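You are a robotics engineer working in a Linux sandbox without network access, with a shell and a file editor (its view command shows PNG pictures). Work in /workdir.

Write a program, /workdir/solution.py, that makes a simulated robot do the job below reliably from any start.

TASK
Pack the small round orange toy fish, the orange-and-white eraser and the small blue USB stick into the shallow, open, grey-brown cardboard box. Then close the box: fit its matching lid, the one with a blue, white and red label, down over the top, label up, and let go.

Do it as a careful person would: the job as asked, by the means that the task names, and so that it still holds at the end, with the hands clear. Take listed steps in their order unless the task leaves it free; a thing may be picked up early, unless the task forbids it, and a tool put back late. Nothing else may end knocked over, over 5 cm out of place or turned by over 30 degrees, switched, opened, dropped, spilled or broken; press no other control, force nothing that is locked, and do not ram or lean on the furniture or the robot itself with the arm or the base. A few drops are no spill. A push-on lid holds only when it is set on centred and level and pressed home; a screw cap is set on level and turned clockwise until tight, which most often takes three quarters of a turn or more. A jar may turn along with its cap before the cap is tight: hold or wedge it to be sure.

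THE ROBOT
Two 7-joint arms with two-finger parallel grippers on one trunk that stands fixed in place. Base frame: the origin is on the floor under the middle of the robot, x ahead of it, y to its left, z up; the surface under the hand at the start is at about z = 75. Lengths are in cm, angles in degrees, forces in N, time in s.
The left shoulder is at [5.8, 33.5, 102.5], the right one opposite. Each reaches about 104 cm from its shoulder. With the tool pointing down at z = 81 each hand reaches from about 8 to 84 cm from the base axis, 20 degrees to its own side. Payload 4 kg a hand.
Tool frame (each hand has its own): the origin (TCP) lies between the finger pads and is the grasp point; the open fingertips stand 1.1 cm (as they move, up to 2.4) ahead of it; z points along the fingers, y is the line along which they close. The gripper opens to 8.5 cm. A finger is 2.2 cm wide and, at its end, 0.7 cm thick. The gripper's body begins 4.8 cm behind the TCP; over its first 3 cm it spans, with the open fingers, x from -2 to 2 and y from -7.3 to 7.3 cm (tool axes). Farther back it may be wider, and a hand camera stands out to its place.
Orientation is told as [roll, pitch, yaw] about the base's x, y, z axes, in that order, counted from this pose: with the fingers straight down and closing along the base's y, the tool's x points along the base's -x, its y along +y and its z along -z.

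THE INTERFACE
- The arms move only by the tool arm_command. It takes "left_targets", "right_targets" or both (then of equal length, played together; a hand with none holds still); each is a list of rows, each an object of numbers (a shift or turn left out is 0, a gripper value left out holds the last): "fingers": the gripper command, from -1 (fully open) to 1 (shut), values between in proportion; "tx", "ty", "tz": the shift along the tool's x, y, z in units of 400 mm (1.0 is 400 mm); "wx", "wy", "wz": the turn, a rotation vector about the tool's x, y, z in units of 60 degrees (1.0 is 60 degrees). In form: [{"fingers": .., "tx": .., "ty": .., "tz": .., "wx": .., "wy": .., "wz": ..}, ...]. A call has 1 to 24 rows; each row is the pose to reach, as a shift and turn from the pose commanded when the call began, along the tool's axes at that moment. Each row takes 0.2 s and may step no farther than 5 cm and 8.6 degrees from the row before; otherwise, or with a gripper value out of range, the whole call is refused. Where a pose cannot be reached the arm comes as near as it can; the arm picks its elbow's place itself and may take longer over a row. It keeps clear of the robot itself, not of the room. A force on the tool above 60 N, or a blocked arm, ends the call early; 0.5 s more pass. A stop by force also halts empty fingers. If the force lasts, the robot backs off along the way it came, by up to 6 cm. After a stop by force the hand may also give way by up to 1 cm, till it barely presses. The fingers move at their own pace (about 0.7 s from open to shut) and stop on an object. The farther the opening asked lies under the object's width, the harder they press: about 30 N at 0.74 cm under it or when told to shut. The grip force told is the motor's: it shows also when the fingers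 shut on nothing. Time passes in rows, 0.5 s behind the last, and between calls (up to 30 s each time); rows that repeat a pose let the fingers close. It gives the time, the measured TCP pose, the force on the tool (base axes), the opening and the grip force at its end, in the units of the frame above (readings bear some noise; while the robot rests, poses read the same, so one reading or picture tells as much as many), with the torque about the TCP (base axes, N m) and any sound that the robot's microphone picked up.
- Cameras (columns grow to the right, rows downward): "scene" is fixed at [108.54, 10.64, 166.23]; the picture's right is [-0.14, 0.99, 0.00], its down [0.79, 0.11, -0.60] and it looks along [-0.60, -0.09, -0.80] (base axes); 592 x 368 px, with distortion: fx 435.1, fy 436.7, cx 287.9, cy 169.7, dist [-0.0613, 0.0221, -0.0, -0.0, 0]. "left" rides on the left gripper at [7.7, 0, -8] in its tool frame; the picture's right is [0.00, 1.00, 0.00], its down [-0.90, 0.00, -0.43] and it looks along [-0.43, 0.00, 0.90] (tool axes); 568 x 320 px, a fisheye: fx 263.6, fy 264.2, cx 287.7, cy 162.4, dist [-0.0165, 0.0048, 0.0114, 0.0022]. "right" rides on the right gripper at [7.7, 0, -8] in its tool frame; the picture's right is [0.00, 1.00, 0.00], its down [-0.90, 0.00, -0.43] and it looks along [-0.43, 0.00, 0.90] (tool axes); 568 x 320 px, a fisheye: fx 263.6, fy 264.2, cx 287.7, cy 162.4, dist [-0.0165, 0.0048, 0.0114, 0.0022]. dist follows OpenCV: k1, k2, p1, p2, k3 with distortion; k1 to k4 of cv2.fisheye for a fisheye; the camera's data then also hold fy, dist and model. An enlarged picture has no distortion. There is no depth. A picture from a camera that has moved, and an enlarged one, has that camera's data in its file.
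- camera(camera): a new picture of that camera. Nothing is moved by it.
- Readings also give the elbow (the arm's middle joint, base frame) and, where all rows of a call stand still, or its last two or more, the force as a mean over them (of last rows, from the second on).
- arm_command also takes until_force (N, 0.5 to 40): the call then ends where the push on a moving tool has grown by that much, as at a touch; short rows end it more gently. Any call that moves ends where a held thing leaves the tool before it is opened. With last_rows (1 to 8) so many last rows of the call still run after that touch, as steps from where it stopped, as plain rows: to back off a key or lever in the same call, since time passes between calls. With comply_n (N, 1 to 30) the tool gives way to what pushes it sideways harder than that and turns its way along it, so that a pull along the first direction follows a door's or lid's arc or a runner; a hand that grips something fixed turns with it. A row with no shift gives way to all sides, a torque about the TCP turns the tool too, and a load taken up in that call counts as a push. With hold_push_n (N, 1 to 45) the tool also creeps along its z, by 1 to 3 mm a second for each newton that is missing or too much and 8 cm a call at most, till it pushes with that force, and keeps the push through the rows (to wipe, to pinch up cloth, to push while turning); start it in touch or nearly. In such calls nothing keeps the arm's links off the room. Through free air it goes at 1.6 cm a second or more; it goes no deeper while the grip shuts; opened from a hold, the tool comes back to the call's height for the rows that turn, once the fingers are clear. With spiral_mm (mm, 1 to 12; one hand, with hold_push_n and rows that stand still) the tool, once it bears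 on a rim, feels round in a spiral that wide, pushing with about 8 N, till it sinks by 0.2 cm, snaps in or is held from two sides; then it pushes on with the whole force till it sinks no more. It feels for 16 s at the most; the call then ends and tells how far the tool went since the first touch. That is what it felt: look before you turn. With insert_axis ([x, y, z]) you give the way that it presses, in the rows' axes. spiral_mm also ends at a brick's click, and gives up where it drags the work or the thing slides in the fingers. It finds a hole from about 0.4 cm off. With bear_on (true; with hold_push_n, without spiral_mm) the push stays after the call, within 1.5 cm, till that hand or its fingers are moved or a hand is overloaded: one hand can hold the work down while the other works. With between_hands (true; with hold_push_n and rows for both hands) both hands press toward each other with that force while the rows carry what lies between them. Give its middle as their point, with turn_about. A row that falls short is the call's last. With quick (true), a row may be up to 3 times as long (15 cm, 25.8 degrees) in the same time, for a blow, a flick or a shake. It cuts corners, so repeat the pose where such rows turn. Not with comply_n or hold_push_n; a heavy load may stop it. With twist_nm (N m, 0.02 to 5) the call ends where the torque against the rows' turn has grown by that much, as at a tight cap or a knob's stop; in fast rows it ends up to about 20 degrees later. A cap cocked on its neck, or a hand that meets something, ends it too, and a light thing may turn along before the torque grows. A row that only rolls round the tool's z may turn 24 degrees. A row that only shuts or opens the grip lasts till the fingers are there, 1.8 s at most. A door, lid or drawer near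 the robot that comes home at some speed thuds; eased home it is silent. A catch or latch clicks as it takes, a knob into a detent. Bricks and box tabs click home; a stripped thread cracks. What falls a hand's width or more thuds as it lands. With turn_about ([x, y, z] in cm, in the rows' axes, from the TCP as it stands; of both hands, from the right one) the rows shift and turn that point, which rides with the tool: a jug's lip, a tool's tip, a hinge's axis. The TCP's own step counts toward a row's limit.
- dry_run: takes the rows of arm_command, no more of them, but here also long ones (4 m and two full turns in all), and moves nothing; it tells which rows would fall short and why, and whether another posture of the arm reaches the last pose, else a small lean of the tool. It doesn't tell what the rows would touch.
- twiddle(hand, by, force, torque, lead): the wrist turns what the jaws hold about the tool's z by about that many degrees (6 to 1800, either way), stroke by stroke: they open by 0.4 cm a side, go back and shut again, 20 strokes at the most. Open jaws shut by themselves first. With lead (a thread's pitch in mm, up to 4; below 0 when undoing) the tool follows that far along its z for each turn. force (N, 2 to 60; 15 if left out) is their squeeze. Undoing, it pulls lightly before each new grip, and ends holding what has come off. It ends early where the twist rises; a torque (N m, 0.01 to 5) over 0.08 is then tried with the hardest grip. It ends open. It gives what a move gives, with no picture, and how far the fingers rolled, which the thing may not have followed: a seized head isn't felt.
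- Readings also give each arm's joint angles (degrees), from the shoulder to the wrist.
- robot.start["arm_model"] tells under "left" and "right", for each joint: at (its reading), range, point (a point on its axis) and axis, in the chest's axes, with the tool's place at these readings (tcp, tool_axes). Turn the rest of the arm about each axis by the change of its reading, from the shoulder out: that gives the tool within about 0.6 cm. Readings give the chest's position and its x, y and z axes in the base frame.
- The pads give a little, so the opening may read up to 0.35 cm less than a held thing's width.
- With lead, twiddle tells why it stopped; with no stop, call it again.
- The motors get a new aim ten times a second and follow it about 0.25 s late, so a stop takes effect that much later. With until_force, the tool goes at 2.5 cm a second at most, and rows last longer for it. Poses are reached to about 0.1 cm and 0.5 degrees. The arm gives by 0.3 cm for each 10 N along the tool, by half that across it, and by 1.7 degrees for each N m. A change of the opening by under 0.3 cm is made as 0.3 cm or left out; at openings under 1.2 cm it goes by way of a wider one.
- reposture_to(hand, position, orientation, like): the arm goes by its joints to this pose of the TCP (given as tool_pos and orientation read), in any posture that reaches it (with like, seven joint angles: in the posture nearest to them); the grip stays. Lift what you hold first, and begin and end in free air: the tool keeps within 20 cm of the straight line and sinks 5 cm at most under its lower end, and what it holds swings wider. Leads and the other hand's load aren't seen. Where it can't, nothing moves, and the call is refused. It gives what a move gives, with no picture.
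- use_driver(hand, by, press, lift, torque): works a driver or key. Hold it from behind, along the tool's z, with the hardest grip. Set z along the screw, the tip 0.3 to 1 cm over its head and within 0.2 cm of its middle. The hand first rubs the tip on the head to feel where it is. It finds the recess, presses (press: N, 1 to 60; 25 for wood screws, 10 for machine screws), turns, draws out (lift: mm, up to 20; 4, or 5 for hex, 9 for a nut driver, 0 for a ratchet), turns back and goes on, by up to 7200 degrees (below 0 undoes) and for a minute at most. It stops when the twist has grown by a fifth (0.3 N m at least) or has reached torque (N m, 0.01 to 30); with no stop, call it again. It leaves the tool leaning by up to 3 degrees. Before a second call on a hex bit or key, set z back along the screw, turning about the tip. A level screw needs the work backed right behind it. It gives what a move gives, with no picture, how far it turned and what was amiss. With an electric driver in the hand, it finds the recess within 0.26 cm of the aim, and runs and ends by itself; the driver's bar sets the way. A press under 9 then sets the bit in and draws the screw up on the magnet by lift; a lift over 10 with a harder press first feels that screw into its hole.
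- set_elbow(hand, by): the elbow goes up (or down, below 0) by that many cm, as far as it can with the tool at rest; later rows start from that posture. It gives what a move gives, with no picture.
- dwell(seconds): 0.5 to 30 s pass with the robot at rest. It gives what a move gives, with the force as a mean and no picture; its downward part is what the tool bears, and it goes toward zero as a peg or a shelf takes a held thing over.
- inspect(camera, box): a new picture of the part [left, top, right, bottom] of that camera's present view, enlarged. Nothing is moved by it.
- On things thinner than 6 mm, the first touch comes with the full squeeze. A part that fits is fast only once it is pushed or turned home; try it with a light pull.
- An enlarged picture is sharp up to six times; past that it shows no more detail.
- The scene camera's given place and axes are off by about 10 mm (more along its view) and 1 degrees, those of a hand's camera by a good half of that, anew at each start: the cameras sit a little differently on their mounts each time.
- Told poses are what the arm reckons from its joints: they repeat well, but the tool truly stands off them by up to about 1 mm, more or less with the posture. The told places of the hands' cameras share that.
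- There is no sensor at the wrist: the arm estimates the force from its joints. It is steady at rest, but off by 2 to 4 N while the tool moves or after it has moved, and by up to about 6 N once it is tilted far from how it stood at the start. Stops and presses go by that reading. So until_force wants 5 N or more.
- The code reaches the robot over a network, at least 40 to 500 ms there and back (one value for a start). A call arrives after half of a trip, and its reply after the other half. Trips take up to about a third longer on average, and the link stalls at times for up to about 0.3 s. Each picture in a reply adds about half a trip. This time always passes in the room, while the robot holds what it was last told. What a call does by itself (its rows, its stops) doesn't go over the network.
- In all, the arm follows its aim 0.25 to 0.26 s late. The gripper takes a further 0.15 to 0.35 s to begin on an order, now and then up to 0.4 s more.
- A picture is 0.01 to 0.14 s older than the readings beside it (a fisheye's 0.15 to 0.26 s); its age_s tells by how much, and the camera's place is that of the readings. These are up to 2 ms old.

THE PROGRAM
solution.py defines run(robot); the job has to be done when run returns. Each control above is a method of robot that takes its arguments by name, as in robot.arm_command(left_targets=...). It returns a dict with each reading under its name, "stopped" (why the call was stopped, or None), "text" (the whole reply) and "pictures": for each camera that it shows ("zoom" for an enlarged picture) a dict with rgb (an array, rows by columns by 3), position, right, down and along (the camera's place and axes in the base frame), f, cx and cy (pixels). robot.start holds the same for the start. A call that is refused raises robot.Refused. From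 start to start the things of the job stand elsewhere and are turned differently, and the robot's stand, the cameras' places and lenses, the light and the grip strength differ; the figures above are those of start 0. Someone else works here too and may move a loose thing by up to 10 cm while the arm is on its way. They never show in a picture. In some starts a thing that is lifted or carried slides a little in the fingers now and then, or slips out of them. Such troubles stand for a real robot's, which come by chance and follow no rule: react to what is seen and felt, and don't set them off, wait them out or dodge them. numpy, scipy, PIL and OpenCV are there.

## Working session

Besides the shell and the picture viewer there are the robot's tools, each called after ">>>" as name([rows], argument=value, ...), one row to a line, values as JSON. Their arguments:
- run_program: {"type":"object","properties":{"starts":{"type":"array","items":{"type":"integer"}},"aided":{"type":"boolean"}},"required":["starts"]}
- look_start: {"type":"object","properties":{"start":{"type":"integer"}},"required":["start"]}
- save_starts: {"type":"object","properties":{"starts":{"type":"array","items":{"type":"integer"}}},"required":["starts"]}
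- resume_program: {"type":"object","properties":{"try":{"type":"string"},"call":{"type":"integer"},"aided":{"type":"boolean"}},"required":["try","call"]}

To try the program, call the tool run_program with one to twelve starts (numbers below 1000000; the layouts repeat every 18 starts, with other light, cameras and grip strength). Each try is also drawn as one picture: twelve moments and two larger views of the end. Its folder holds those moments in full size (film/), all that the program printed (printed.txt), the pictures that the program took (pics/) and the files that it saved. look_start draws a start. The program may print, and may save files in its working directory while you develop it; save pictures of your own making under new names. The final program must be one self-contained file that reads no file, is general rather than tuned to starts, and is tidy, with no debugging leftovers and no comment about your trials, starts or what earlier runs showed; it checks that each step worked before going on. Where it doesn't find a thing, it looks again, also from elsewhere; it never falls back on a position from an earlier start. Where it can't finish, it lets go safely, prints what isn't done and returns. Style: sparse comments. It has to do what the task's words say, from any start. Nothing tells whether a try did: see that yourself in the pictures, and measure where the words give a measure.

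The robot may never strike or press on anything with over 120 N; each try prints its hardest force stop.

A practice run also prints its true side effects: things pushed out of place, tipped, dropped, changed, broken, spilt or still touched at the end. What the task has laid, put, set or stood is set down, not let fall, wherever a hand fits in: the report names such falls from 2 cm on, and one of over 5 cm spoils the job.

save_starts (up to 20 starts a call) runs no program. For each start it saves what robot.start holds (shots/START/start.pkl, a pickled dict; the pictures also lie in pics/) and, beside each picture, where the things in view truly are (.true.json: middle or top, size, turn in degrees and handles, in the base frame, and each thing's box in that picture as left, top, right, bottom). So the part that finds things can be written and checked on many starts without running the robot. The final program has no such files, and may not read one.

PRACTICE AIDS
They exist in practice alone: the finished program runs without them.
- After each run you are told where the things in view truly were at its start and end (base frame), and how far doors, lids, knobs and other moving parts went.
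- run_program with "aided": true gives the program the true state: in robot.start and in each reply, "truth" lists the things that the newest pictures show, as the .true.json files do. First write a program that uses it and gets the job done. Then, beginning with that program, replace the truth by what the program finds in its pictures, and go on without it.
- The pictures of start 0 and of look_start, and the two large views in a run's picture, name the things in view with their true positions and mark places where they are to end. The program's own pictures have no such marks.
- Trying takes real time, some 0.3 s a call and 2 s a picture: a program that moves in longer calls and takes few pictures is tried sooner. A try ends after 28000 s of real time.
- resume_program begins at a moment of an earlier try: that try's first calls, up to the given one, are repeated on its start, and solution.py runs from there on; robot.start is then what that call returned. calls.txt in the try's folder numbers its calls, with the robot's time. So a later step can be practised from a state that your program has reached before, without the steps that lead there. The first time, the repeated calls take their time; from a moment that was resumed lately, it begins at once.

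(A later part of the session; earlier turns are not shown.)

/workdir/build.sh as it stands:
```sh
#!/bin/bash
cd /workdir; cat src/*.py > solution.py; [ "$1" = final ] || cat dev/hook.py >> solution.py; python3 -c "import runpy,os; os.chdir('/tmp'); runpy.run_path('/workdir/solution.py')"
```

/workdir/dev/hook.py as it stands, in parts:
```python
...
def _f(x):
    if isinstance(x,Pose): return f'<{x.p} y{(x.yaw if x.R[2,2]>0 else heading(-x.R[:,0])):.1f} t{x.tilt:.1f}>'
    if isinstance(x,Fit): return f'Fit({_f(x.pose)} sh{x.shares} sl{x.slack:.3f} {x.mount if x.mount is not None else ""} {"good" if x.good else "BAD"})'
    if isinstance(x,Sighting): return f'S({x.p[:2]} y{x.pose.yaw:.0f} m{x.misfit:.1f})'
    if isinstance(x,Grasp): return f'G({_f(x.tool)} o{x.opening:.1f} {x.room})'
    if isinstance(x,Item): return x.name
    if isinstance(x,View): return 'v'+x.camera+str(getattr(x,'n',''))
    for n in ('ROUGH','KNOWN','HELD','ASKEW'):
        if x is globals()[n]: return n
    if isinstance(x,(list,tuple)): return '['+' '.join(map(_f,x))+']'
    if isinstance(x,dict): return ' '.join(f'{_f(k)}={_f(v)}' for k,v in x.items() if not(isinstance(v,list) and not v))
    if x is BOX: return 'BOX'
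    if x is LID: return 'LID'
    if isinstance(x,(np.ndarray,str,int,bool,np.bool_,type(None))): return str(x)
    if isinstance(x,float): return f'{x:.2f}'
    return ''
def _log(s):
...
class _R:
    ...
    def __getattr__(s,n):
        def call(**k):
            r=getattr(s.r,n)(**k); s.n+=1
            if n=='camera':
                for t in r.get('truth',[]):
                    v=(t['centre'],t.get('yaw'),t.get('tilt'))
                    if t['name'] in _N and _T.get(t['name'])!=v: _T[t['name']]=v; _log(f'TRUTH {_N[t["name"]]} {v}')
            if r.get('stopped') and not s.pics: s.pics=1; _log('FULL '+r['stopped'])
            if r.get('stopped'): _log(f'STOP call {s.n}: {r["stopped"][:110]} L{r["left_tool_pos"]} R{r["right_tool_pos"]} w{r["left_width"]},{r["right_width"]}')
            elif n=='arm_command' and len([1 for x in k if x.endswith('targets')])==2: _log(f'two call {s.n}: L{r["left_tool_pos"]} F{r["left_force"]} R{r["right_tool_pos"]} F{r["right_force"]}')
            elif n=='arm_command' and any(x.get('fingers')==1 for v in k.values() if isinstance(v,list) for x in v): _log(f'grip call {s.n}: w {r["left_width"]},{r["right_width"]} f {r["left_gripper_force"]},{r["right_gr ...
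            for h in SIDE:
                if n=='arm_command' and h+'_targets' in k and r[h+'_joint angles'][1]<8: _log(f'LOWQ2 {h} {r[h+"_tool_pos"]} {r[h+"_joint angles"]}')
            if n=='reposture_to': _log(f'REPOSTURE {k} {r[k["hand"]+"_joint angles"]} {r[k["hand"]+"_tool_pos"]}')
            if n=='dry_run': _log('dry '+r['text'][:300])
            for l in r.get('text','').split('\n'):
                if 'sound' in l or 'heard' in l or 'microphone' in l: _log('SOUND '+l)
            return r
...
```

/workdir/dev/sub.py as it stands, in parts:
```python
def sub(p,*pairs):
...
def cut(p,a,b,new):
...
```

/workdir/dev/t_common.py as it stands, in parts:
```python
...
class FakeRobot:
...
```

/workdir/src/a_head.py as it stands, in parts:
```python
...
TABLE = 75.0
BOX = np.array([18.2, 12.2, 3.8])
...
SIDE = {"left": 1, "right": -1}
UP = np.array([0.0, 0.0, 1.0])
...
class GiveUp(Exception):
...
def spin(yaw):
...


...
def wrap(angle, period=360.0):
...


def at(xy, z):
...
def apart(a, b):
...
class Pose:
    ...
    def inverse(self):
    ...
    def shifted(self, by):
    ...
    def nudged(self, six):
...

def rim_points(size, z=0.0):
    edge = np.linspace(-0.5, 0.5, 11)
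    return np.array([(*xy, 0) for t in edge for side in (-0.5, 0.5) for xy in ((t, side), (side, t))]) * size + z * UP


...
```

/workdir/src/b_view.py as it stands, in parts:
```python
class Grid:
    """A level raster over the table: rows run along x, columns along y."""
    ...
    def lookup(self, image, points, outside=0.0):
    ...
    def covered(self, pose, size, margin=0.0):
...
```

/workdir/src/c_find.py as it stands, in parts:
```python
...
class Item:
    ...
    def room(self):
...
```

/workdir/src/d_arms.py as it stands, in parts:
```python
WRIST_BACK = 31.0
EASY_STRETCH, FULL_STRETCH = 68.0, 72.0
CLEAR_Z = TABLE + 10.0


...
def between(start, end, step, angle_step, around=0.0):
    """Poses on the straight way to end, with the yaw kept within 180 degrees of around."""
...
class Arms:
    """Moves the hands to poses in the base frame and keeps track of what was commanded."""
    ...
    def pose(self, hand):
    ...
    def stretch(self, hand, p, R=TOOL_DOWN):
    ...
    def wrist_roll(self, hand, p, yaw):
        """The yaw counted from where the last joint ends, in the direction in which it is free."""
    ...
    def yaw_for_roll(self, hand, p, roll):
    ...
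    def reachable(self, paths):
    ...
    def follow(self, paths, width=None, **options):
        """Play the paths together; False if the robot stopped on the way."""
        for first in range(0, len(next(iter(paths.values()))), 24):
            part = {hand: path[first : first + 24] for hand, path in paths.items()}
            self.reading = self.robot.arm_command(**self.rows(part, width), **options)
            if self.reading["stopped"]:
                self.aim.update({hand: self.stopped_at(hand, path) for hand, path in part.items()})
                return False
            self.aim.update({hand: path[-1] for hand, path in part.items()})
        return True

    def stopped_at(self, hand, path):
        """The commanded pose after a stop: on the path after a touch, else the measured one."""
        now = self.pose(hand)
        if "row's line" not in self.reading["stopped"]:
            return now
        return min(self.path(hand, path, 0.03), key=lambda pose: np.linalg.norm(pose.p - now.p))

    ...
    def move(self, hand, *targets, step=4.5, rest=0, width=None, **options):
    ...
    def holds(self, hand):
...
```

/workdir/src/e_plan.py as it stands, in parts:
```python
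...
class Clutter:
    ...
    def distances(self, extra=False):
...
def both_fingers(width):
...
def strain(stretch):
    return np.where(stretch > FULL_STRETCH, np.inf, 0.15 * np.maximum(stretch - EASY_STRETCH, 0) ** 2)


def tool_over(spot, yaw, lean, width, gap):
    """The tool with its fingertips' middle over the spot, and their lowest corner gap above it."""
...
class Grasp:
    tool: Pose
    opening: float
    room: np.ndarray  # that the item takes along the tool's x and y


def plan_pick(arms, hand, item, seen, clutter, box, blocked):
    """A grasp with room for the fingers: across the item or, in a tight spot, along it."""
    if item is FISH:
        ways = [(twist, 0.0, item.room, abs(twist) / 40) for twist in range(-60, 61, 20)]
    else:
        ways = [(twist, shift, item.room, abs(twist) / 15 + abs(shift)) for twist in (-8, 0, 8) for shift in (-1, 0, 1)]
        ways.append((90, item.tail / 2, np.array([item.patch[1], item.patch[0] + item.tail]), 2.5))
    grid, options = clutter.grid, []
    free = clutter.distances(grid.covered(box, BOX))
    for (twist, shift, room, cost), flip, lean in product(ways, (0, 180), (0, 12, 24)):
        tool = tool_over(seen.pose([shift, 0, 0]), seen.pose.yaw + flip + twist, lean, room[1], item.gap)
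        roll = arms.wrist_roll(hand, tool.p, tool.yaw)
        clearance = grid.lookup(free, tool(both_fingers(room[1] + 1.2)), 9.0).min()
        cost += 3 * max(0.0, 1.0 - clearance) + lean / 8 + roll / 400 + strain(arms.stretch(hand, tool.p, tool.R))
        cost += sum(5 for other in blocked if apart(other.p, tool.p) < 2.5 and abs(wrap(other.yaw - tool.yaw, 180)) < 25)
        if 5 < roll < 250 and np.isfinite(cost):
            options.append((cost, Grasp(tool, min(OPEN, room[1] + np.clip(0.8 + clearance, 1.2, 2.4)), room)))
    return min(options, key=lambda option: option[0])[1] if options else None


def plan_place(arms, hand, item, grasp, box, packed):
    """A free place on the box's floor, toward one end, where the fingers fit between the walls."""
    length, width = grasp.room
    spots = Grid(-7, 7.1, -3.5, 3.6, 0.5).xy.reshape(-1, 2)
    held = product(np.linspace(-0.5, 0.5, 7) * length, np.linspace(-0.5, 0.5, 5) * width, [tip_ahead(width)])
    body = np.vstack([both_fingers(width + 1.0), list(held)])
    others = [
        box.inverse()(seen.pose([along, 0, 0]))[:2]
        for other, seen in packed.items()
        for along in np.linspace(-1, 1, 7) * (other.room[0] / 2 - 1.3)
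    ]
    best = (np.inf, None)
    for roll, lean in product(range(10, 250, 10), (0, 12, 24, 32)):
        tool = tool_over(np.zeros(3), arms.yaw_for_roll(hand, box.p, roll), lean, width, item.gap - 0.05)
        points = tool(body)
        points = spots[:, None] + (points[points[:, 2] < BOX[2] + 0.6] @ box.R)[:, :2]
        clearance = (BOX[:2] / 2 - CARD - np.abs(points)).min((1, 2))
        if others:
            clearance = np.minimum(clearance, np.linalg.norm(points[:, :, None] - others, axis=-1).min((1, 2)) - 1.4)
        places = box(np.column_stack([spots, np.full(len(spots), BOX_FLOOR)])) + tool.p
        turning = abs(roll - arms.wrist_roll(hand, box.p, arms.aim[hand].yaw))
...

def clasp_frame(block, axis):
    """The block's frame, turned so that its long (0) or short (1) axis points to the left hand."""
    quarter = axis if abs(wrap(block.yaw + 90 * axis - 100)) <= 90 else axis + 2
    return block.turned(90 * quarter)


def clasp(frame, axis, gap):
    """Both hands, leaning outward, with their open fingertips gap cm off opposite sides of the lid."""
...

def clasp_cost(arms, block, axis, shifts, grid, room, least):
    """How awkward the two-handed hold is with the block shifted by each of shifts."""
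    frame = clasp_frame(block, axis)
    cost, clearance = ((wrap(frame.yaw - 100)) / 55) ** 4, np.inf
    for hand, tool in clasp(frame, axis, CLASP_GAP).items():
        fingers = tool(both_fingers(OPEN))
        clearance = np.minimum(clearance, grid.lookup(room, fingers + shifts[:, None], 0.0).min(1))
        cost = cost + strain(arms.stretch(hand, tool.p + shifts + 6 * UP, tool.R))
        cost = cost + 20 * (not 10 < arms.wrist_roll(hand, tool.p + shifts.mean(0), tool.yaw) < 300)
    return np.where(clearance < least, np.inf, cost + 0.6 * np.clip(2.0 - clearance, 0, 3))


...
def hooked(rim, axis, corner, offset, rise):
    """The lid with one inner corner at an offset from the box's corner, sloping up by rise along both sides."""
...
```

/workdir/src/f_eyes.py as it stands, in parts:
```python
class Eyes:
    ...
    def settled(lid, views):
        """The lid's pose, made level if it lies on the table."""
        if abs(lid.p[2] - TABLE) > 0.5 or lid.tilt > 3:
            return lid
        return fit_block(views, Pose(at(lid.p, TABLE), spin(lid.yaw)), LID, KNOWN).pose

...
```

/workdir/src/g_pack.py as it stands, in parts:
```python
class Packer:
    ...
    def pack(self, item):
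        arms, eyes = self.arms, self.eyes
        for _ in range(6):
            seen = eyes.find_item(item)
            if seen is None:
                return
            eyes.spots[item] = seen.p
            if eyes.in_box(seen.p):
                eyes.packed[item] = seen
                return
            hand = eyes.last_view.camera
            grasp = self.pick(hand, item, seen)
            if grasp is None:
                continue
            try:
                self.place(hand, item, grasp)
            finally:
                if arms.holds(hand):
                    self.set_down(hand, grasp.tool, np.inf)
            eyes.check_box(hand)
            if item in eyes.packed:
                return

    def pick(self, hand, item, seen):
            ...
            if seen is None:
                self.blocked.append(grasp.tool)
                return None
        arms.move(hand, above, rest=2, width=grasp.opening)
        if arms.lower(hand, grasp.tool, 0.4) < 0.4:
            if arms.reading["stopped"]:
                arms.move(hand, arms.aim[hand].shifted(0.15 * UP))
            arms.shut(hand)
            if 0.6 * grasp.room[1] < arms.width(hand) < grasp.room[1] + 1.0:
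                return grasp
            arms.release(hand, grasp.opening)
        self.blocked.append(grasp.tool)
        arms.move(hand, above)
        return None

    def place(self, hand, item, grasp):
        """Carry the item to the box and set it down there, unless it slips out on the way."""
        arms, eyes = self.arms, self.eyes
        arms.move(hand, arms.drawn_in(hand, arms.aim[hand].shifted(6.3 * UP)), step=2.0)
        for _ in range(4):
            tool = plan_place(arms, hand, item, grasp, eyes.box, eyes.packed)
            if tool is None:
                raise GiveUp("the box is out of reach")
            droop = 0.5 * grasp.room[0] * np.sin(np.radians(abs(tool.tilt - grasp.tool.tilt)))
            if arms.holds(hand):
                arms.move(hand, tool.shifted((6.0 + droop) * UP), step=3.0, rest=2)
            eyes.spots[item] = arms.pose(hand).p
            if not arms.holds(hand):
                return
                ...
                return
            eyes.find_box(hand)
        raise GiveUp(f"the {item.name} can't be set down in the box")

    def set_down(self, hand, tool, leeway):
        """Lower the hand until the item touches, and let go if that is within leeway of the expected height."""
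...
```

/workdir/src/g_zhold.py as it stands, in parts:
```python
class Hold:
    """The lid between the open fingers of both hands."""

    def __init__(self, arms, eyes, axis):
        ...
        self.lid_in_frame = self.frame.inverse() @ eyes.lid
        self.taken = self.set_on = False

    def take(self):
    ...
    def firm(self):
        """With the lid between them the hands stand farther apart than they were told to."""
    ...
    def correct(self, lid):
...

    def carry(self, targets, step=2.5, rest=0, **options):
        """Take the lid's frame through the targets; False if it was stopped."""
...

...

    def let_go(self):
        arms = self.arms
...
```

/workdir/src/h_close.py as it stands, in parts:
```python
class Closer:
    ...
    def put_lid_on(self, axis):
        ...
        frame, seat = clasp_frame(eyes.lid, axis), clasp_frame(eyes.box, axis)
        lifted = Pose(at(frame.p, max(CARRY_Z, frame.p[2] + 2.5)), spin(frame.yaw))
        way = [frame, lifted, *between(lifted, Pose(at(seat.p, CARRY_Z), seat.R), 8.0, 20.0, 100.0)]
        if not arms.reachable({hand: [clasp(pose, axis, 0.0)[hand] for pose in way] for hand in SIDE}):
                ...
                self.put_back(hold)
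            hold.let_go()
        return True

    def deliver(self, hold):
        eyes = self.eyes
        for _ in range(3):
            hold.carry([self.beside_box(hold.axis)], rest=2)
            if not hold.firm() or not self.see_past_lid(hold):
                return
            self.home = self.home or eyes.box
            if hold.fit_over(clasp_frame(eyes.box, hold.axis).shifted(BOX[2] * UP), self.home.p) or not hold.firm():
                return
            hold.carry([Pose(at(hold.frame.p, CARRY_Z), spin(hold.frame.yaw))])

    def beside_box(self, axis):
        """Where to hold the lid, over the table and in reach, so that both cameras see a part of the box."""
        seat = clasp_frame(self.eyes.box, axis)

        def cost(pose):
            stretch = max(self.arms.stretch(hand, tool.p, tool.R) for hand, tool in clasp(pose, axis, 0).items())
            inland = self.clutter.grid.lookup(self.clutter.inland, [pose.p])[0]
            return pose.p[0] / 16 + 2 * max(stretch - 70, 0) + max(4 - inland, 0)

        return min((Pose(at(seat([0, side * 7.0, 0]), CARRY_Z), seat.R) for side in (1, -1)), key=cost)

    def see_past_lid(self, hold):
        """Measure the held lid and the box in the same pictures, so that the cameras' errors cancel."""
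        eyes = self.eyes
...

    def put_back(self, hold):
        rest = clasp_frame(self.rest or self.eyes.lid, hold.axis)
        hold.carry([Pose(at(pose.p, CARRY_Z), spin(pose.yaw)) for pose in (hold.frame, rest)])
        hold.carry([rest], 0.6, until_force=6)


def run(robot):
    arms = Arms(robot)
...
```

```bash
cd /workdir/dev; cat sub.py; python3 - <<'E'
from sub import *
sub('../src/d_arms.py',
'EASY_STRETCH, FULL_STRETCH = 68.0, 72.0\n','EASY_STRETCH, FULL_STRETCH = 68.0, 72.0\nEASY_FOLD, FULL_FOLD = 31.0, 25.0\n',
'''        """Play the paths together; False if the robot stopped on the way."""''','''        """Play the paths together; False if the robot stopped on the way or an arm fell short."""''',
'''            if self.reading["stopped"]:
                self.aim.update''','''            if self.reading["stopped"] or self.fell_short():
                self.aim.update''',
'''    def stopped_at(self, hand, path):
        """The commanded pose after a stop: on the path after a touch, else the measured one."""
        now = self.pose(hand)
        if "row's line" not in self.reading["stopped"]:
            return now
''','''    def fell_short(self, hand=""):
        return f"{hand} hand out of reach" in self.reading["text"]

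    def stopped_at(self, hand, path):
        """The commanded pose after a stop: on the path after a touch, else the measured one."""
        now, why = self.pose(hand), self.reading["stopped"]
        if self.fell_short(hand) or why and "row's line" not in why:
            return now
''')
sub('../src/e_plan.py',
'''    return np.where(stretch > FULL_STRETCH, np.inf, 0.15 * np.maximum(stretch - EASY_STRETCH, 0) ** 2)
''','''    over = np.maximum(stretch - EASY_STRETCH, 0) + np.maximum(EASY_FOLD - stretch, 0)
    return np.where((stretch > FULL_STRETCH) | (stretch < FULL_FOLD), np.inf, 0.15 * over**2)
''',
'''    room: np.ndarray  # that the item takes along the tool's x and y
''','''    width: float
    body: np.ndarray  # points around the held item, in the tool frame
''')
cut('../src/e_plan.py','def plan_pick','def clasp_frame','''def plan_pick(arms, hand, item, seen, clutter, box, blocked):
    """A grasp with room for the fingers: across the item or, in a tight spot, along it."""
    outline = seen.pose(rim_points(at(item.room, 0.0), item.patch_height / 2))
    if item is FISH:
        ways = [(twist, 0.0, item.patch[1], abs(twist) / 40) for twist in range(-60, 61, 20)]
    else:
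        ways = [(twist, shift, item.patch[1], abs(twist) / 15 + abs(shift)) for twist in (-8, 0, 8) for shift in (-1, 0, 1)]
        ways.append((90, item.tail / 2, item.patch[0] + item.tail, 2.5))
    grid, options = clutter.grid, []
    free = clutter.distances(grid.covered(box, BOX))
    for (twist, shift, width, cost), flip, lean in product(ways, (0, 180), (0, 12, 24)):
        tool = tool_over(seen.pose([shift, 0, 0]), seen.pose.yaw + flip + twist, lean, width, item.gap)
        roll = arms.wrist_roll(hand, tool.p, tool.yaw)
        clearance = grid.lookup(free, tool(both_fingers(width + 1.2)), 9.0).min()
        cost += 3 * max(0.0, 1.0 - clearance) + lean / 8 + roll / 400 + strain(arms.stretch(hand, tool.p, tool.R))
        cost += sum(5 for other in blocked if apart(other.p, tool.p) < 2.5 and abs(wrap(other.yaw - tool.yaw, 180)) < 25)
        if 5 < roll < 250 and np.isfinite(cost):
            body = np.clip(tool.inverse()(outline), [-9, -width / 2, -9], [9, width / 2, 9])
            options.append((cost, Grasp(tool, min(OPEN, width + np.clip(0.8 + clearance, 1.2, 2.4)), width, body)))
    return min(options, key=lambda option: option[0])[1] if options else None


def plan_place(arms, hand, item, grasp, box, packed, margin):
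    """A free place on the box's floor, toward one end, where the fingers fit between the walls."""
    spots = Grid(-7, 7.1, -3.5, 3.6, 0.5).xy.reshape(-1, 2)
    body = np.vstack([both_fingers(grasp.width + 1.0), grasp.body])
    others = [
        box.inverse()(seen.pose([along, 0, 0]))[:2]
        for other, seen in packed.items()
        for along in np.linspace(-1, 1, 7) * (other.room[0] / 2 - 1.3)
    ]
    best = (np.inf, None)
    for roll, lean in product(range(10, 250, 10), (0, 12, 24, 32)):
        tool = tool_over(np.zeros(3), arms.yaw_for_roll(hand, box.p, roll), lean, grasp.width, item.gap - 0.05)
        points = tool(body)
        points = spots[:, None] + (points[points[:, 2] < BOX[2] + 0.6] @ box.R)[:, :2]
        clearance = (BOX[:2] / 2 - CARD - np.abs(points)).min((1, 2))
        if others:
            clearance = np.minimum(clearance, np.linalg.norm(points[:, :, None] - others, axis=-1).min((1, 2)) - 1.4)
        places = box(np.column_stack([spots, np.full(len(spots), BOX_FLOOR)])) + tool.p
        turning = abs(roll - arms.wrist_roll(hand, box.p, arms.aim[hand].yaw))
        cost = 6 * np.maximum(margin - clearance, 0) - 0.25 * np.abs(spots[:, 0]) + turning / 200
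        cost = cost + abs(lean - grasp.tool.tilt) / 8 + strain(arms.stretch(hand, places + 7 * UP, tool.R))
        if cost.min() < best[0]:
            best = (cost.min(), Pose(places[cost.argmin()], tool.R))
    return best[1]


''')
sub('../src/e_plan.py',
'''        cost = cost + strain(arms.stretch(hand, tool.p + shifts + 6 * UP, tool.R))
''','''        cost = cost + np.maximum(*(strain(arms.stretch(hand, tool.p + shifts + z * UP, tool.R)) for z in heights))
''',
'def clasp_cost(arms, block, axis, shifts, grid, room, least):','def clasp_cost(arms, block, axis, shifts, grid, room, least, heights=(0.0, 6.0)):')
sub('../src/g_pack.py',
'''                if arms.holds(hand):
                    self.set_down(hand, grasp.tool, np.inf)
''','''                if arms.holds(hand):
                    self.set_down(hand, grasp.tool, np.inf)
                    self.blocked.append(grasp.tool)
                    eyes.spots[item] = seen.p
''',
'0.6 * grasp.room[1] < arms.width(hand) < grasp.room[1] + 1.0','0.6 * grasp.width < arms.width(hand) < grasp.width + 1.0',
'''        for _ in range(4):
            tool = plan_place(arms, hand, item, grasp, eyes.box, eyes.packed)
            if tool is None:
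                raise GiveUp("the box is out of reach")
            droop = 0.5 * grasp.room[0] * np.sin(np.radians(abs(tool.tilt - grasp.tool.tilt)))
''','''        for margin in (0.9, 1.4, 2.0, 3.0):
            tool = plan_place(arms, hand, item, grasp, eyes.box, eyes.packed, margin)
            if tool is None:
                return
            droop = np.ptp(tool(grasp.body)[:, 2]) / 2
''',
'''        raise GiveUp(f"the {item.name} can't be set down in the box")
''','')
E
grep -n "heights\|at_box =" ../src/e_plan.py
```

```text
def sub(p,*pairs):
    p='/workdir/'+p; s=open(p).read()
    for a,b in zip(pairs[::2],pairs[1::2]):
        assert a in s,(p,a); s=s.replace(a,b)
    open(p,'w').write(s)
def cut(p,a,b,new):
    p='/workdir/'+p; s=open(p).read(); i=s.index(a); j=s.index(b,i) if b else len(s)
    open(p,'w').write(s[:i]+new+s[j:])
148:    at_box = [clasp_cost(arms, box, axis, still, grid, clutter.distances(), -99)[0] + 30 * barred.count(axis) for axis in (0, 1)]Traceback (most recent call last):
  File "<stdin>", line 2, in <module>
  File "/workdir/dev/sub.py", line 2, in sub
    p='/workdir/'+p; s=open(p).read()
                       ~~~~^^^
FileNotFoundError: [Errno 2] No such file or directory: '/workdir/../src/d_arms.py'
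```

```bash
cd /workdir/dev; sed -i "s#p='/workdir/'+p;#p='/workdir/'+p.replace('../','');#" sub.py; d=$(ls -td /tmp/bash_jobs.$UID/*/ | sed -n 2p); ls $d; grep -l "EASY_FOLD" -r /tmp/bash_jobs.$UID/ 2>/dev/null | head
```

```text
M_009_start1.pkl
M_009_start2.pkl
M_009_start3.pkl
M_009_start4.pkl
M_009_start5.pkl
M_009_start6.pkl
base0.py
e1.py
e2.py
e3.py
e4.py
exp1.py
exp2.py
exp3.py
hands0.py
hook.py
kin0.py
lg.sh
mont.py
ov.py
sm.sh
sub.py
t1.py
t10.py
t11.py
t12.py
t2.py
t3.py
t4.py
t5.py
t6.py
t7.py
t8.py
t9.py
t_common.py
```

```bash
cd /workdir/dev; cat > /tmp/p1.py <<'E'
from sub import *
sub('src/d_arms.py',
'EASY_STRETCH, FULL_STRETCH = 68.0, 72.0\n','EASY_STRETCH, FULL_STRETCH = 68.0, 72.0\nEASY_FOLD, FULL_FOLD = 31.0, 25.0\n',
'''        """Play the paths together; False if the robot stopped on the way."""''','''        """Play the paths together; False if the robot stopped on the way or an arm fell short."""''',
'''            if self.reading["stopped"]:
                self.aim.update''','''            if self.reading["stopped"] or self.fell_short():
                self.aim.update''',
'''    def stopped_at(self, hand, path):
        """The commanded pose after a stop: on the path after a touch, else the measured one."""
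        now = self.pose(hand)
        if "row's line" not in self.reading["stopped"]:
            return now
''','''    def fell_short(self, hand=""):
        return f"{hand} hand out of reach" in self.reading["text"]

    def stopped_at(self, hand, path):
        """The commanded pose after a stop: on the path after a touch, else the measured one."""
        now, why = self.pose(hand), self.reading["stopped"]
        if self.fell_short(hand) or why and "row's line" not in why:
            return now
''')
sub('src/e_plan.py',
'''    return np.where(stretch > FULL_STRETCH, np.inf, 0.15 * np.maximum(stretch - EASY_STRETCH, 0) ** 2)
''','''    over = np.maximum(stretch - EASY_STRETCH, 0) + np.maximum(EASY_FOLD - stretch, 0)
    return np.where((stretch > FULL_STRETCH) | (stretch < FULL_FOLD), np.inf, 0.15 * over**2)
''',
'''    room: np.ndarray  # that the item takes along the tool's x and y
''','''    width: float
    body: np.ndarray  # points around the held item, in the tool frame
''')
cut('src/e_plan.py','def plan_pick','def clasp_frame','''def plan_pick(arms, hand, item, seen, clutter, box, blocked):
    """A grasp with room for the fingers: across the item or, in a tight spot, along it."""
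    outline = seen.pose(rim_points(at(item.room, 0.0), item.patch_height / 2))
    if item is FISH:
        ways = [(twist, 0.0, item.patch[1], abs(twist) / 40) for twist in range(-60, 61, 20)]
    else:
        ways = [(twist, shift, item.patch[1], abs(twist) / 15 + abs(shift)) for twist in (-8, 0, 8) for shift in (-1, 0, 1)]
        ways.append((90, item.tail / 2, item.patch[0] + item.tail, 2.5))
    grid, options = clutter.grid, []
    free = clutter.distances(grid.covered(box, BOX))
    for (twist, shift, width, cost), flip, lean in product(ways, (0, 180), (0, 12, 24)):
        tool = tool_over(seen.pose([shift, 0, 0]), seen.pose.yaw + flip + twist, lean, width, item.gap)
        roll = arms.wrist_roll(hand, tool.p, tool.yaw)
        clearance = grid.lookup(free, tool(both_fingers(width + 1.2)), 9.0).min()
        cost += 3 * max(0.0, 1.0 - clearance) + lean / 8 + roll / 400 + strain(arms.stretch(hand, tool.p, tool.R))
        cost += sum(5 for other in blocked if apart(other.p, tool.p) < 2.5 and abs(wrap(other.yaw - tool.yaw, 180)) < 25)
        if 5 < roll < 250 and np.isfinite(cost):
            body = np.clip(tool.inverse()(outline), [-9, -width / 2, -9], [9, width / 2, 9])
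            options.append((cost, Grasp(tool, min(OPEN, width + np.clip(0.8 + clearance, 1.2, 2.4)), width, body)))
    return min(options, key=lambda option: option[0])[1] if options else None


def plan_place(arms, hand, item, grasp, box, packed, margin):
    """A free place on the box's floor, toward one end, where the fingers fit between the walls."""
    spots = Grid(-7, 7.1, -3.5, 3.6, 0.5).xy.reshape(-1, 2)
    body = np.vstack([both_fingers(grasp.width + 1.0), grasp.body])
    others = [
        box.inverse()(seen.pose([along, 0, 0]))[:2]
        for other, seen in packed.items()
        for along in np.linspace(-1, 1, 7) * (other.room[0] / 2 - 1.3)
    ]
    best = (np.inf, None)
    for roll, lean in product(range(10, 250, 10), (0, 12, 24, 32)):
        tool = tool_over(np.zeros(3), arms.yaw_for_roll(hand, box.p, roll), lean, grasp.width, item.gap - 0.05)
        points = tool(body)
        points = spots[:, None] + (points[points[:, 2] < BOX[2] + 0.6] @ box.R)[:, :2]
        clearance = (BOX[:2] / 2 - CARD - np.abs(points)).min((1, 2))
        if others:
            clearance = np.minimum(clearance, np.linalg.norm(points[:, :, None] - others, axis=-1).min((1, 2)) - 1.4)
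        places = box(np.column_stack([spots, np.full(len(spots), BOX_FLOOR)])) + tool.p
        turning = abs(roll - arms.wrist_roll(hand, box.p, arms.aim[hand].yaw))
        cost = 6 * np.maximum(margin - clearance, 0) - 0.25 * np.abs(spots[:, 0]) + turning / 200
        cost = cost + abs(lean - grasp.tool.tilt) / 8 + strain(arms.stretch(hand, places + 7 * UP, tool.R))
        if cost.min() < best[0]:
            best = (cost.min(), Pose(places[cost.argmin()], tool.R))
    return best[1]


''')
sub('src/e_plan.py',
'''        cost = cost + strain(arms.stretch(hand, tool.p + shifts + 6 * UP, tool.R))
''','''        cost = cost + np.maximum(*(strain(arms.stretch(hand, tool.p + shifts + z * UP, tool.R)) for z in (1, 6)))
''')
sub('src/g_pack.py',
'''                if arms.holds(hand):
                    self.set_down(hand, grasp.tool, np.inf)
''','''                if arms.holds(hand):
                    self.set_down(hand, grasp.tool, np.inf)
                    self.blocked.append(grasp.tool)
                    eyes.spots[item] = seen.p
''',
'0.6 * grasp.room[1] < arms.width(hand) < grasp.room[1] + 1.0','0.6 * grasp.width < arms.width(hand) < grasp.width + 1.0',
'''        for _ in range(4):
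            tool = plan_place(arms, hand, item, grasp, eyes.box, eyes.packed)
            if tool is None:
                raise GiveUp("the box is out of reach")
            droop = 0.5 * grasp.room[0] * np.sin(np.radians(abs(tool.tilt - grasp.tool.tilt)))
            if arms.holds(hand):
                arms.move(hand, tool.shifted((6.0 + droop) * UP), step=3.0, rest=2)
''','''        for margin in (0.9, 1.4, 2.0, 3.0):
            tool = plan_place(arms, hand, item, grasp, eyes.box, eyes.packed, margin)
            if tool is None:
                return
            rise = max(6.0, TABLE + BOX[2] + 3.0 - tool(grasp.body)[:, 2].min())
            if arms.holds(hand):
                arms.move(hand, tool.shifted(rise * UP), step=3.0, rest=2)
''',
'''        raise GiveUp(f"the {item.name} can't be set down in the box")
''','')
E
python3 /tmp/p1.py 2>&1 || (cp /tmp/p1.py ./p1.py; python3 p1.py; rm p1.py); sed -i "s/{x.room})'/{x.width})'/" hook.py; cat t9.py; ls ../shots/0 ../shots/0/pics
```

```text
Traceback (most recent call last):
  File "/tmp/p1.py", line 1, in <module>
    from sub import *
ModuleNotFoundError: No module named 'sub'
from t_common import *
R=run_views('011_start4'); V=[View(p,c,m,t,w) for p,c,m,t,w,T in R[29:33]]
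lid=Pose(np.array([63.63,-57.1,75]),spin(87.3)); box=Pose(np.array([57.58,-28.38,75]),spin(126.3))
grid=Grid(*AREA,0.25); known=grid.covered(lid,LID,1.5)|grid.covered(box,BOX,2.2)
c=Clutter(V,grid,known); arms=Arms(FakeRobot(4))
still=np.zeros((1,3))
for axis in (0,1):
    print(axis,clasp_cost(arms,box,axis,still,grid,c.distances(),-99), [arms.stretch(h,t.p+6*UP,t.R) for h,t in clasp(clasp_frame(box,axis),axis,CLASP_GAP).items()])
print(plan_lid(arms,lid,box,c,[]))
im=np.dstack([c.taken,known,c.inland>7.5]).astype(np.uint8)*255
R5=run_views('011_start5')
ims=[cv2.resize(im,(568,320),interpolation=cv2.INTER_NEAREST)]+[R5[i][0]['rgb'][...,::-1] for i in (19,20,21)]
sheet(ims,2)
for i in (19,20,21):
    p,cn,m,t,w,T=R5[i]; v=View(p,cn,m,t,w); g=Grid.around((60.1,7.05),12,0.08)
    print(i,cn,t.p,{it.name:[(s.p,round(s.misfit,1)) for s in item_patches(v,it,g,np.zeros(g.shape,bool))] for it in ITEMS})
../shots/0:
pics
start.pkl

../shots/0/pics:
000_left.json
000_left.png
000_left.true.json
000_right.json
000_right.png
000_right.true.json
000_scene.json
000_scene.png
000_scene.true.json
```

```bash
cd /workdir/dev; cat > p.py <<'E'
from sub import *
sub('src/g_zhold.py','''        self.taken = self.set_on = False
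''','''        self.taken = self.set_on = self.cramped = False
''')
cut('src/g_zhold.py','    def carry(','    def let_go','''    def hand_paths(self, frames):
        return {hand: [pose @ self.frame.inverse() @ self.arms.aim[hand] for pose in frames] for hand in SIDE}

    def first_in_reach(self, options, frames_of):
        """The first of the options whose poses both arms can follow."""
        for option in options:
            if self.arms.reachable(self.hand_paths(frames_of(option))):
                return option
        self.cramped = True
        return None

    def carry(self, targets, step=2.5, rest=0, **options):
        """Take the lid's frame through the targets; False if it was stopped."""
        grip, path = self.arms.aim["right"].inverse() @ self.frame, [self.frame]
        for target in targets:
            path += between(path[-1], target, step, 5.0, 100.0)
        done = self.arms.follow(self.hand_paths(path[1:] + path[-1:] * rest), **options)
        self.correct(self.arms.aim["right"] @ grip @ self.lid_in_frame)
        self.cramped |= self.arms.fell_short()
        return done

    def fit_over(self, rim, home):
        """Hook one corner of the lid over the rim, nudge the box square into it, then level and lower the lid."""
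        astray = (rim.p - home - [0.3, 0.0, 0.0]) @ rim.R[:, :2]

        def poses(corner, steps):
            return [hooked(rim, self.axis, corner, step[:3], step[3]) for step in np.array(steps)]

        # The box is nudged away from the hooked corner, so take the one that sends it back to its place.
        corners = sorted(np.array(list(product((1, -1), repeat=2))), key=lambda corner: -corner @ astray)
        corner = self.first_in_reach(corners, lambda corner: poses(corner, [POISED, HOOKED, NUDGES[-1], LOWERED]))
        if corner is None or not self.carry(poses(corner, [POISED]), 2.0):
            return False
        if not self.carry(poses(corner, [HOOKED]), 0.4, until_force=7) or not self.firm():
            return False
        self.carry(poses(corner, np.repeat(NUDGES, 2, 0)), 0.3)
        self.carry(poses(corner, LEVELLING), 0.15)
        self.carry(poses(corner, [LOWERED]), 0.25, until_force=7)
        self.eyes.box = Pose(at(self.frame.p, TABLE), self.eyes.box.R)
        self.set_on = True
        return True

''')
sub('src/g_zhold.py','class Hold:\n','''# Fitting the lid: its hooked corner's offset from the box's corner (x, y, z), and how much its sides rise.
# Pushing on while levelling keeps the box in that corner, which leaves all the play to the two far walls.
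POISED, HOOKED = (0.55, 0.55, 0.9, 1.9), (0.55, 0.55, -1.05, 1.9)
NUDGES = [(x, y, -1.05, 1.9) for x, y in ((-0.35, 0.55), (-0.35, -0.3), (-0.55, -0.3), (-0.55, -0.5))]
LEVELLING = [(-0.65, -0.6, -0.85, 1.3), (-0.9, -0.8, -0.75, 0.4), (-0.9, -0.8, -0.8, 0.0)]
LOWERED = (-0.85, -0.75, -1.5, 0.0)


class Hold:
''')
cut('src/h_close.py','            hold.let_go()\n','    def see_past_lid','''            hold.let_go()
        return not hold.cramped

    def deliver(self, hold):
        eyes = self.eyes
        for _ in range(3):
            beside = hold.first_in_reach(self.beside_box(hold.axis), lambda pose: between(hold.frame, pose, 8.0, 20.0, 100.0))
            if beside is None or not hold.carry([beside], rest=2) or not hold.firm() or not self.see_past_lid(hold):
                return
            self.home = self.home or eyes.box
            hold.fit_over(clasp_frame(eyes.box, hold.axis).shifted(BOX[2] * UP), self.home.p)
            if hold.set_on or hold.cramped or not hold.firm():
                return
            hold.carry([upright(hold.frame, CARRY_Z)])

    def beside_box(self, axis):
        """Places to hold the lid so that both cameras see a part of the box; those over the table come first."""
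        seat = clasp_frame(self.eyes.box, axis)

        def cost(pose):
            strains = [strain(self.arms.stretch(hand, tool.p, tool.R)) for hand, tool in clasp(pose, axis, 0).items()]
            inland = self.clutter.grid.lookup(self.clutter.inland, [pose.p])[0]
            return pose.p[0] / 16 + min(max(strains), 8) / 2 + max(4 - inland, 0)

        return sorted((upright(seat.nudged([0, side * 7.0, 0, 0, 0, 0]), CARRY_Z) for side in (1, -1)), key=cost)

''')
cut('src/h_close.py','    def put_back','def run','''    def put_back(self, hold):
        rest = clasp_frame(self.rest or self.eyes.lid, hold.axis)
        hold.carry([upright(pose, CARRY_Z) for pose in (hold.frame, rest)])
        hold.carry([upright(hold.frame, TABLE)], 0.6, until_force=6)


''')
sub('src/h_close.py','''        lifted = Pose(at(frame.p, max(CARRY_Z, frame.p[2] + 2.5)), spin(frame.yaw))
        way = [frame, lifted, *between(lifted, Pose(at(seat.p, CARRY_Z), seat.R), 8.0, 20.0, 100.0)]''',
'''        lifted = upright(frame, max(CARRY_Z, frame.p[2] + 2.5))
        way = [frame, lifted, *between(lifted, upright(seat, CARRY_Z), 8.0, 20.0, 100.0)]''')
sub('src/a_head.py','def rim_points','''def upright(pose, z):
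    return Pose(at(pose.p, z), spin(pose.yaw))


def rim_points''')
sub('src/f_eyes.py','Pose(at(lid.p, TABLE), spin(lid.yaw))','upright(lid, TABLE)')
sub('dev/hook.py',"""                if 'sound' in l""","""                if n=='arm_command' and 'out of reach' in l: _log(f'SHORT call {s.n} '+l)
                if 'sound' in l""")
E
python3 p.py; cd ..; ./build.sh; cat dev/sm.sh; python3 - <<'E'
import json,sys
sys.path.insert(0,'dev')
from t_common import *
for s in range(18):
    T={t['name']:t for t in (lambda j: j if isinstance(j,list) else j['things'])(json.load(open(f'shots/{s}/pics/000_scene.true.json')))}
    arms=Arms(FakeRobot(s)); out=[]
    for n in ('flat cardboard box','cardboard box lid'):
        if n not in T: out.append('-'); continue
        t=T[n]; b=Pose(at(t['centre'],75),spin(t['yaw']))
        out.append(f"{b.p[:2]} {t['yaw']:5.0f} "+' '.join(f"a{a} y{clasp_frame(b,a).yaw%360:4.0f} "+str(np.round([arms.stretch(h,t.p+3*UP,t.R) for h,t in clasp(clasp_frame(b,a),a,0).items()])) for a in (0,1)))
    print(s,' | '.join(out))
E
```

```text
#!/bin/bash
# sm.sh run : short summary of each start of a run
for d in $(ls -d /workdir/runs/$1_start* | sort -V); do echo "== $(basename $d): $(tail -1 $d/printed.txt | cut -c1-150) t=$(tail -1 $d/log.txt | awk '{print $1}')"
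grep -E "^ *[0-9.]+ +(> (pick|slide_lid|put_lid_on|fit_over|press_home|put_back)|pick -> None|fit_over -> False|take .*False|see_past_lid.*False|_unmoved.*False|calibrate -> False|item_near.*None|NOT ARR|REPOSTURE|STOP.*left the tool|SOUND|set_down.*False|press_home -> False|.*_unmoved.*False)" $d/log.txt | awk '{t=$1; $1=""; s=$0; gsub(/<.*/,"",s); gsub(/S\(.*/,"",s); if (s ~ /REPOST/) s="REPOST"; if (s ~ /STOP/) s="SLIP"; gsub(/ +/," ",s); gsub(/ \[ /," ",s); sub(/^ > /,"",s); if ($0 ~ /False *$/ && s !~ /False/) s=s"False"; if ($0 ~ /None *$/ && s !~ /None/) s=s"None"; printf "%d:%s; ", t, s}'; echo; done
0 [46.8  3.4]   107 a0 y 107 [36. 50.] a1 y  17 [65. 39.] | [ 49.2 -36.7]   107 a0 y 107 [61. 56.] a1 y  17 [90. 27.]
1 [ 53.  -11.5]     5 a0 y 185 [53. 74.] a1 y  95 [52. 49.] | [ 49.2 -31.5]   131 a0 y 131 [56. 60.] a1 y  41 [78. 31.]
2 [ 49.9 -14. ]    42 a0 y  42 [69. 28.] a1 y 132 [46. 58.] | [ 59.  -37.8]    -2 a0 y 178 [77. 76.] a1 y  88 [75. 58.]
3 [ 49.3 -19.3]  -101 a0 y  79 [57. 40.] a1 y 169 [55. 64.] | [ 51.  -40.8]   -24 a0 y 156 [70. 68.] a1 y  66 [78. 45.]
4 [ 57.6 -28.4]   126 a0 y 126 [58. 66.] a1 y  36 [84. 36.] | [ 63.7 -57.1]    87 a0 y  87 [90. 73.] a1 y 177 [97. 81.]
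5 [ 54.3 -17.4]   179 a0 y 179 [57. 73.] a1 y  89 [58. 49.] | [ 51.  -37.2]     5 a0 y 185 [76. 68.] a1 y  95 [67. 53.]
6 [ 59.4 -16.4]    83 a0 y  83 [63. 52.] a1 y 173 [59. 75.] | [ 51.4 -60.3]   107 a0 y 107 [82. 72.] a1 y  17 [109.  43.]
7 [52.7 -5.2]  -136 a0 y  44 [67. 34.] a1 y 134 [42. 62.] | [ 52.7 -30.7]   -51 a0 y 129 [57. 63.] a1 y  39 [81. 33.]
8 [58.3 -0.6]    79 a0 y  79 [58. 50.] a1 y 169 [45. 77.] | [ 54.3 -45.2]    46 a0 y  46 [90. 43.] a1 y 136 [74. 67.]
9 [54.5 -2.3]     5 a0 y 185 [46. 78.] a1 y  95 [50. 52.] | [ 48.4 -26.5]   -45 a0 y 135 [52. 59.] a1 y  45 [73. 30.]
10 [ 45.5 -16.8]   -51 a0 y 129 [42. 54.] a1 y  39 [67. 26.] | [ 53.1 -40.4]   174 a0 y 174 [76. 71.] a1 y  84 [74. 53.]
11 [50.6 -5.6]   -81 a0 y  99 [45. 49.] a1 y 189 [50. 71.] | [ 49.8 -28.6]  -171 a0 y 189 [69. 67.] a1 y  99 [60. 49.]
12 [49.2 -8.1]   -25 a0 y 155 [40. 66.] a1 y  65 [57. 37.] | [ 49.5 -35.7]  -111 a0 y  69 [71. 43.] a1 y 159 [67. 63.]
13 [41.3 -6.3]   -74 a0 y 106 [35. 42.] a1 y  16 [64. 28.] | [ 52.3 -40.9]   -80 a0 y 100 [68. 59.] a1 y  10 [97. 30.]
14 [ 56.4 -17.7]    52 a0 y  52 [73. 37.] a1 y 142 [53. 66.] | [ 47.5 -50.2]   -85 a0 y  95 [73. 59.] a1 y 185 [88. 63.]
15 [48.1 -8.7]    59 a0 y  59 [59. 32.] a1 y 149 [41. 61.] | [ 54.2 -45.6]   123 a0 y 123 [70. 68.] a1 y  33 [94. 40.]
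16 [55.4  5.5]   176 a0 y 176 [38. 81.] a1 y  86 [52. 52.] | [ 57.5 -45.6]     3 a0 y 183 [86. 75.] a1 y  93 [78. 62.]
17 [ 54.1 -18.5]    93 a0 y  93 [56. 50.] a1 y 183 [61. 69.] | [ 45.9 -43.7]   -92 a0 y  88 [68. 51.] a1 y 178 [79. 60.]
```

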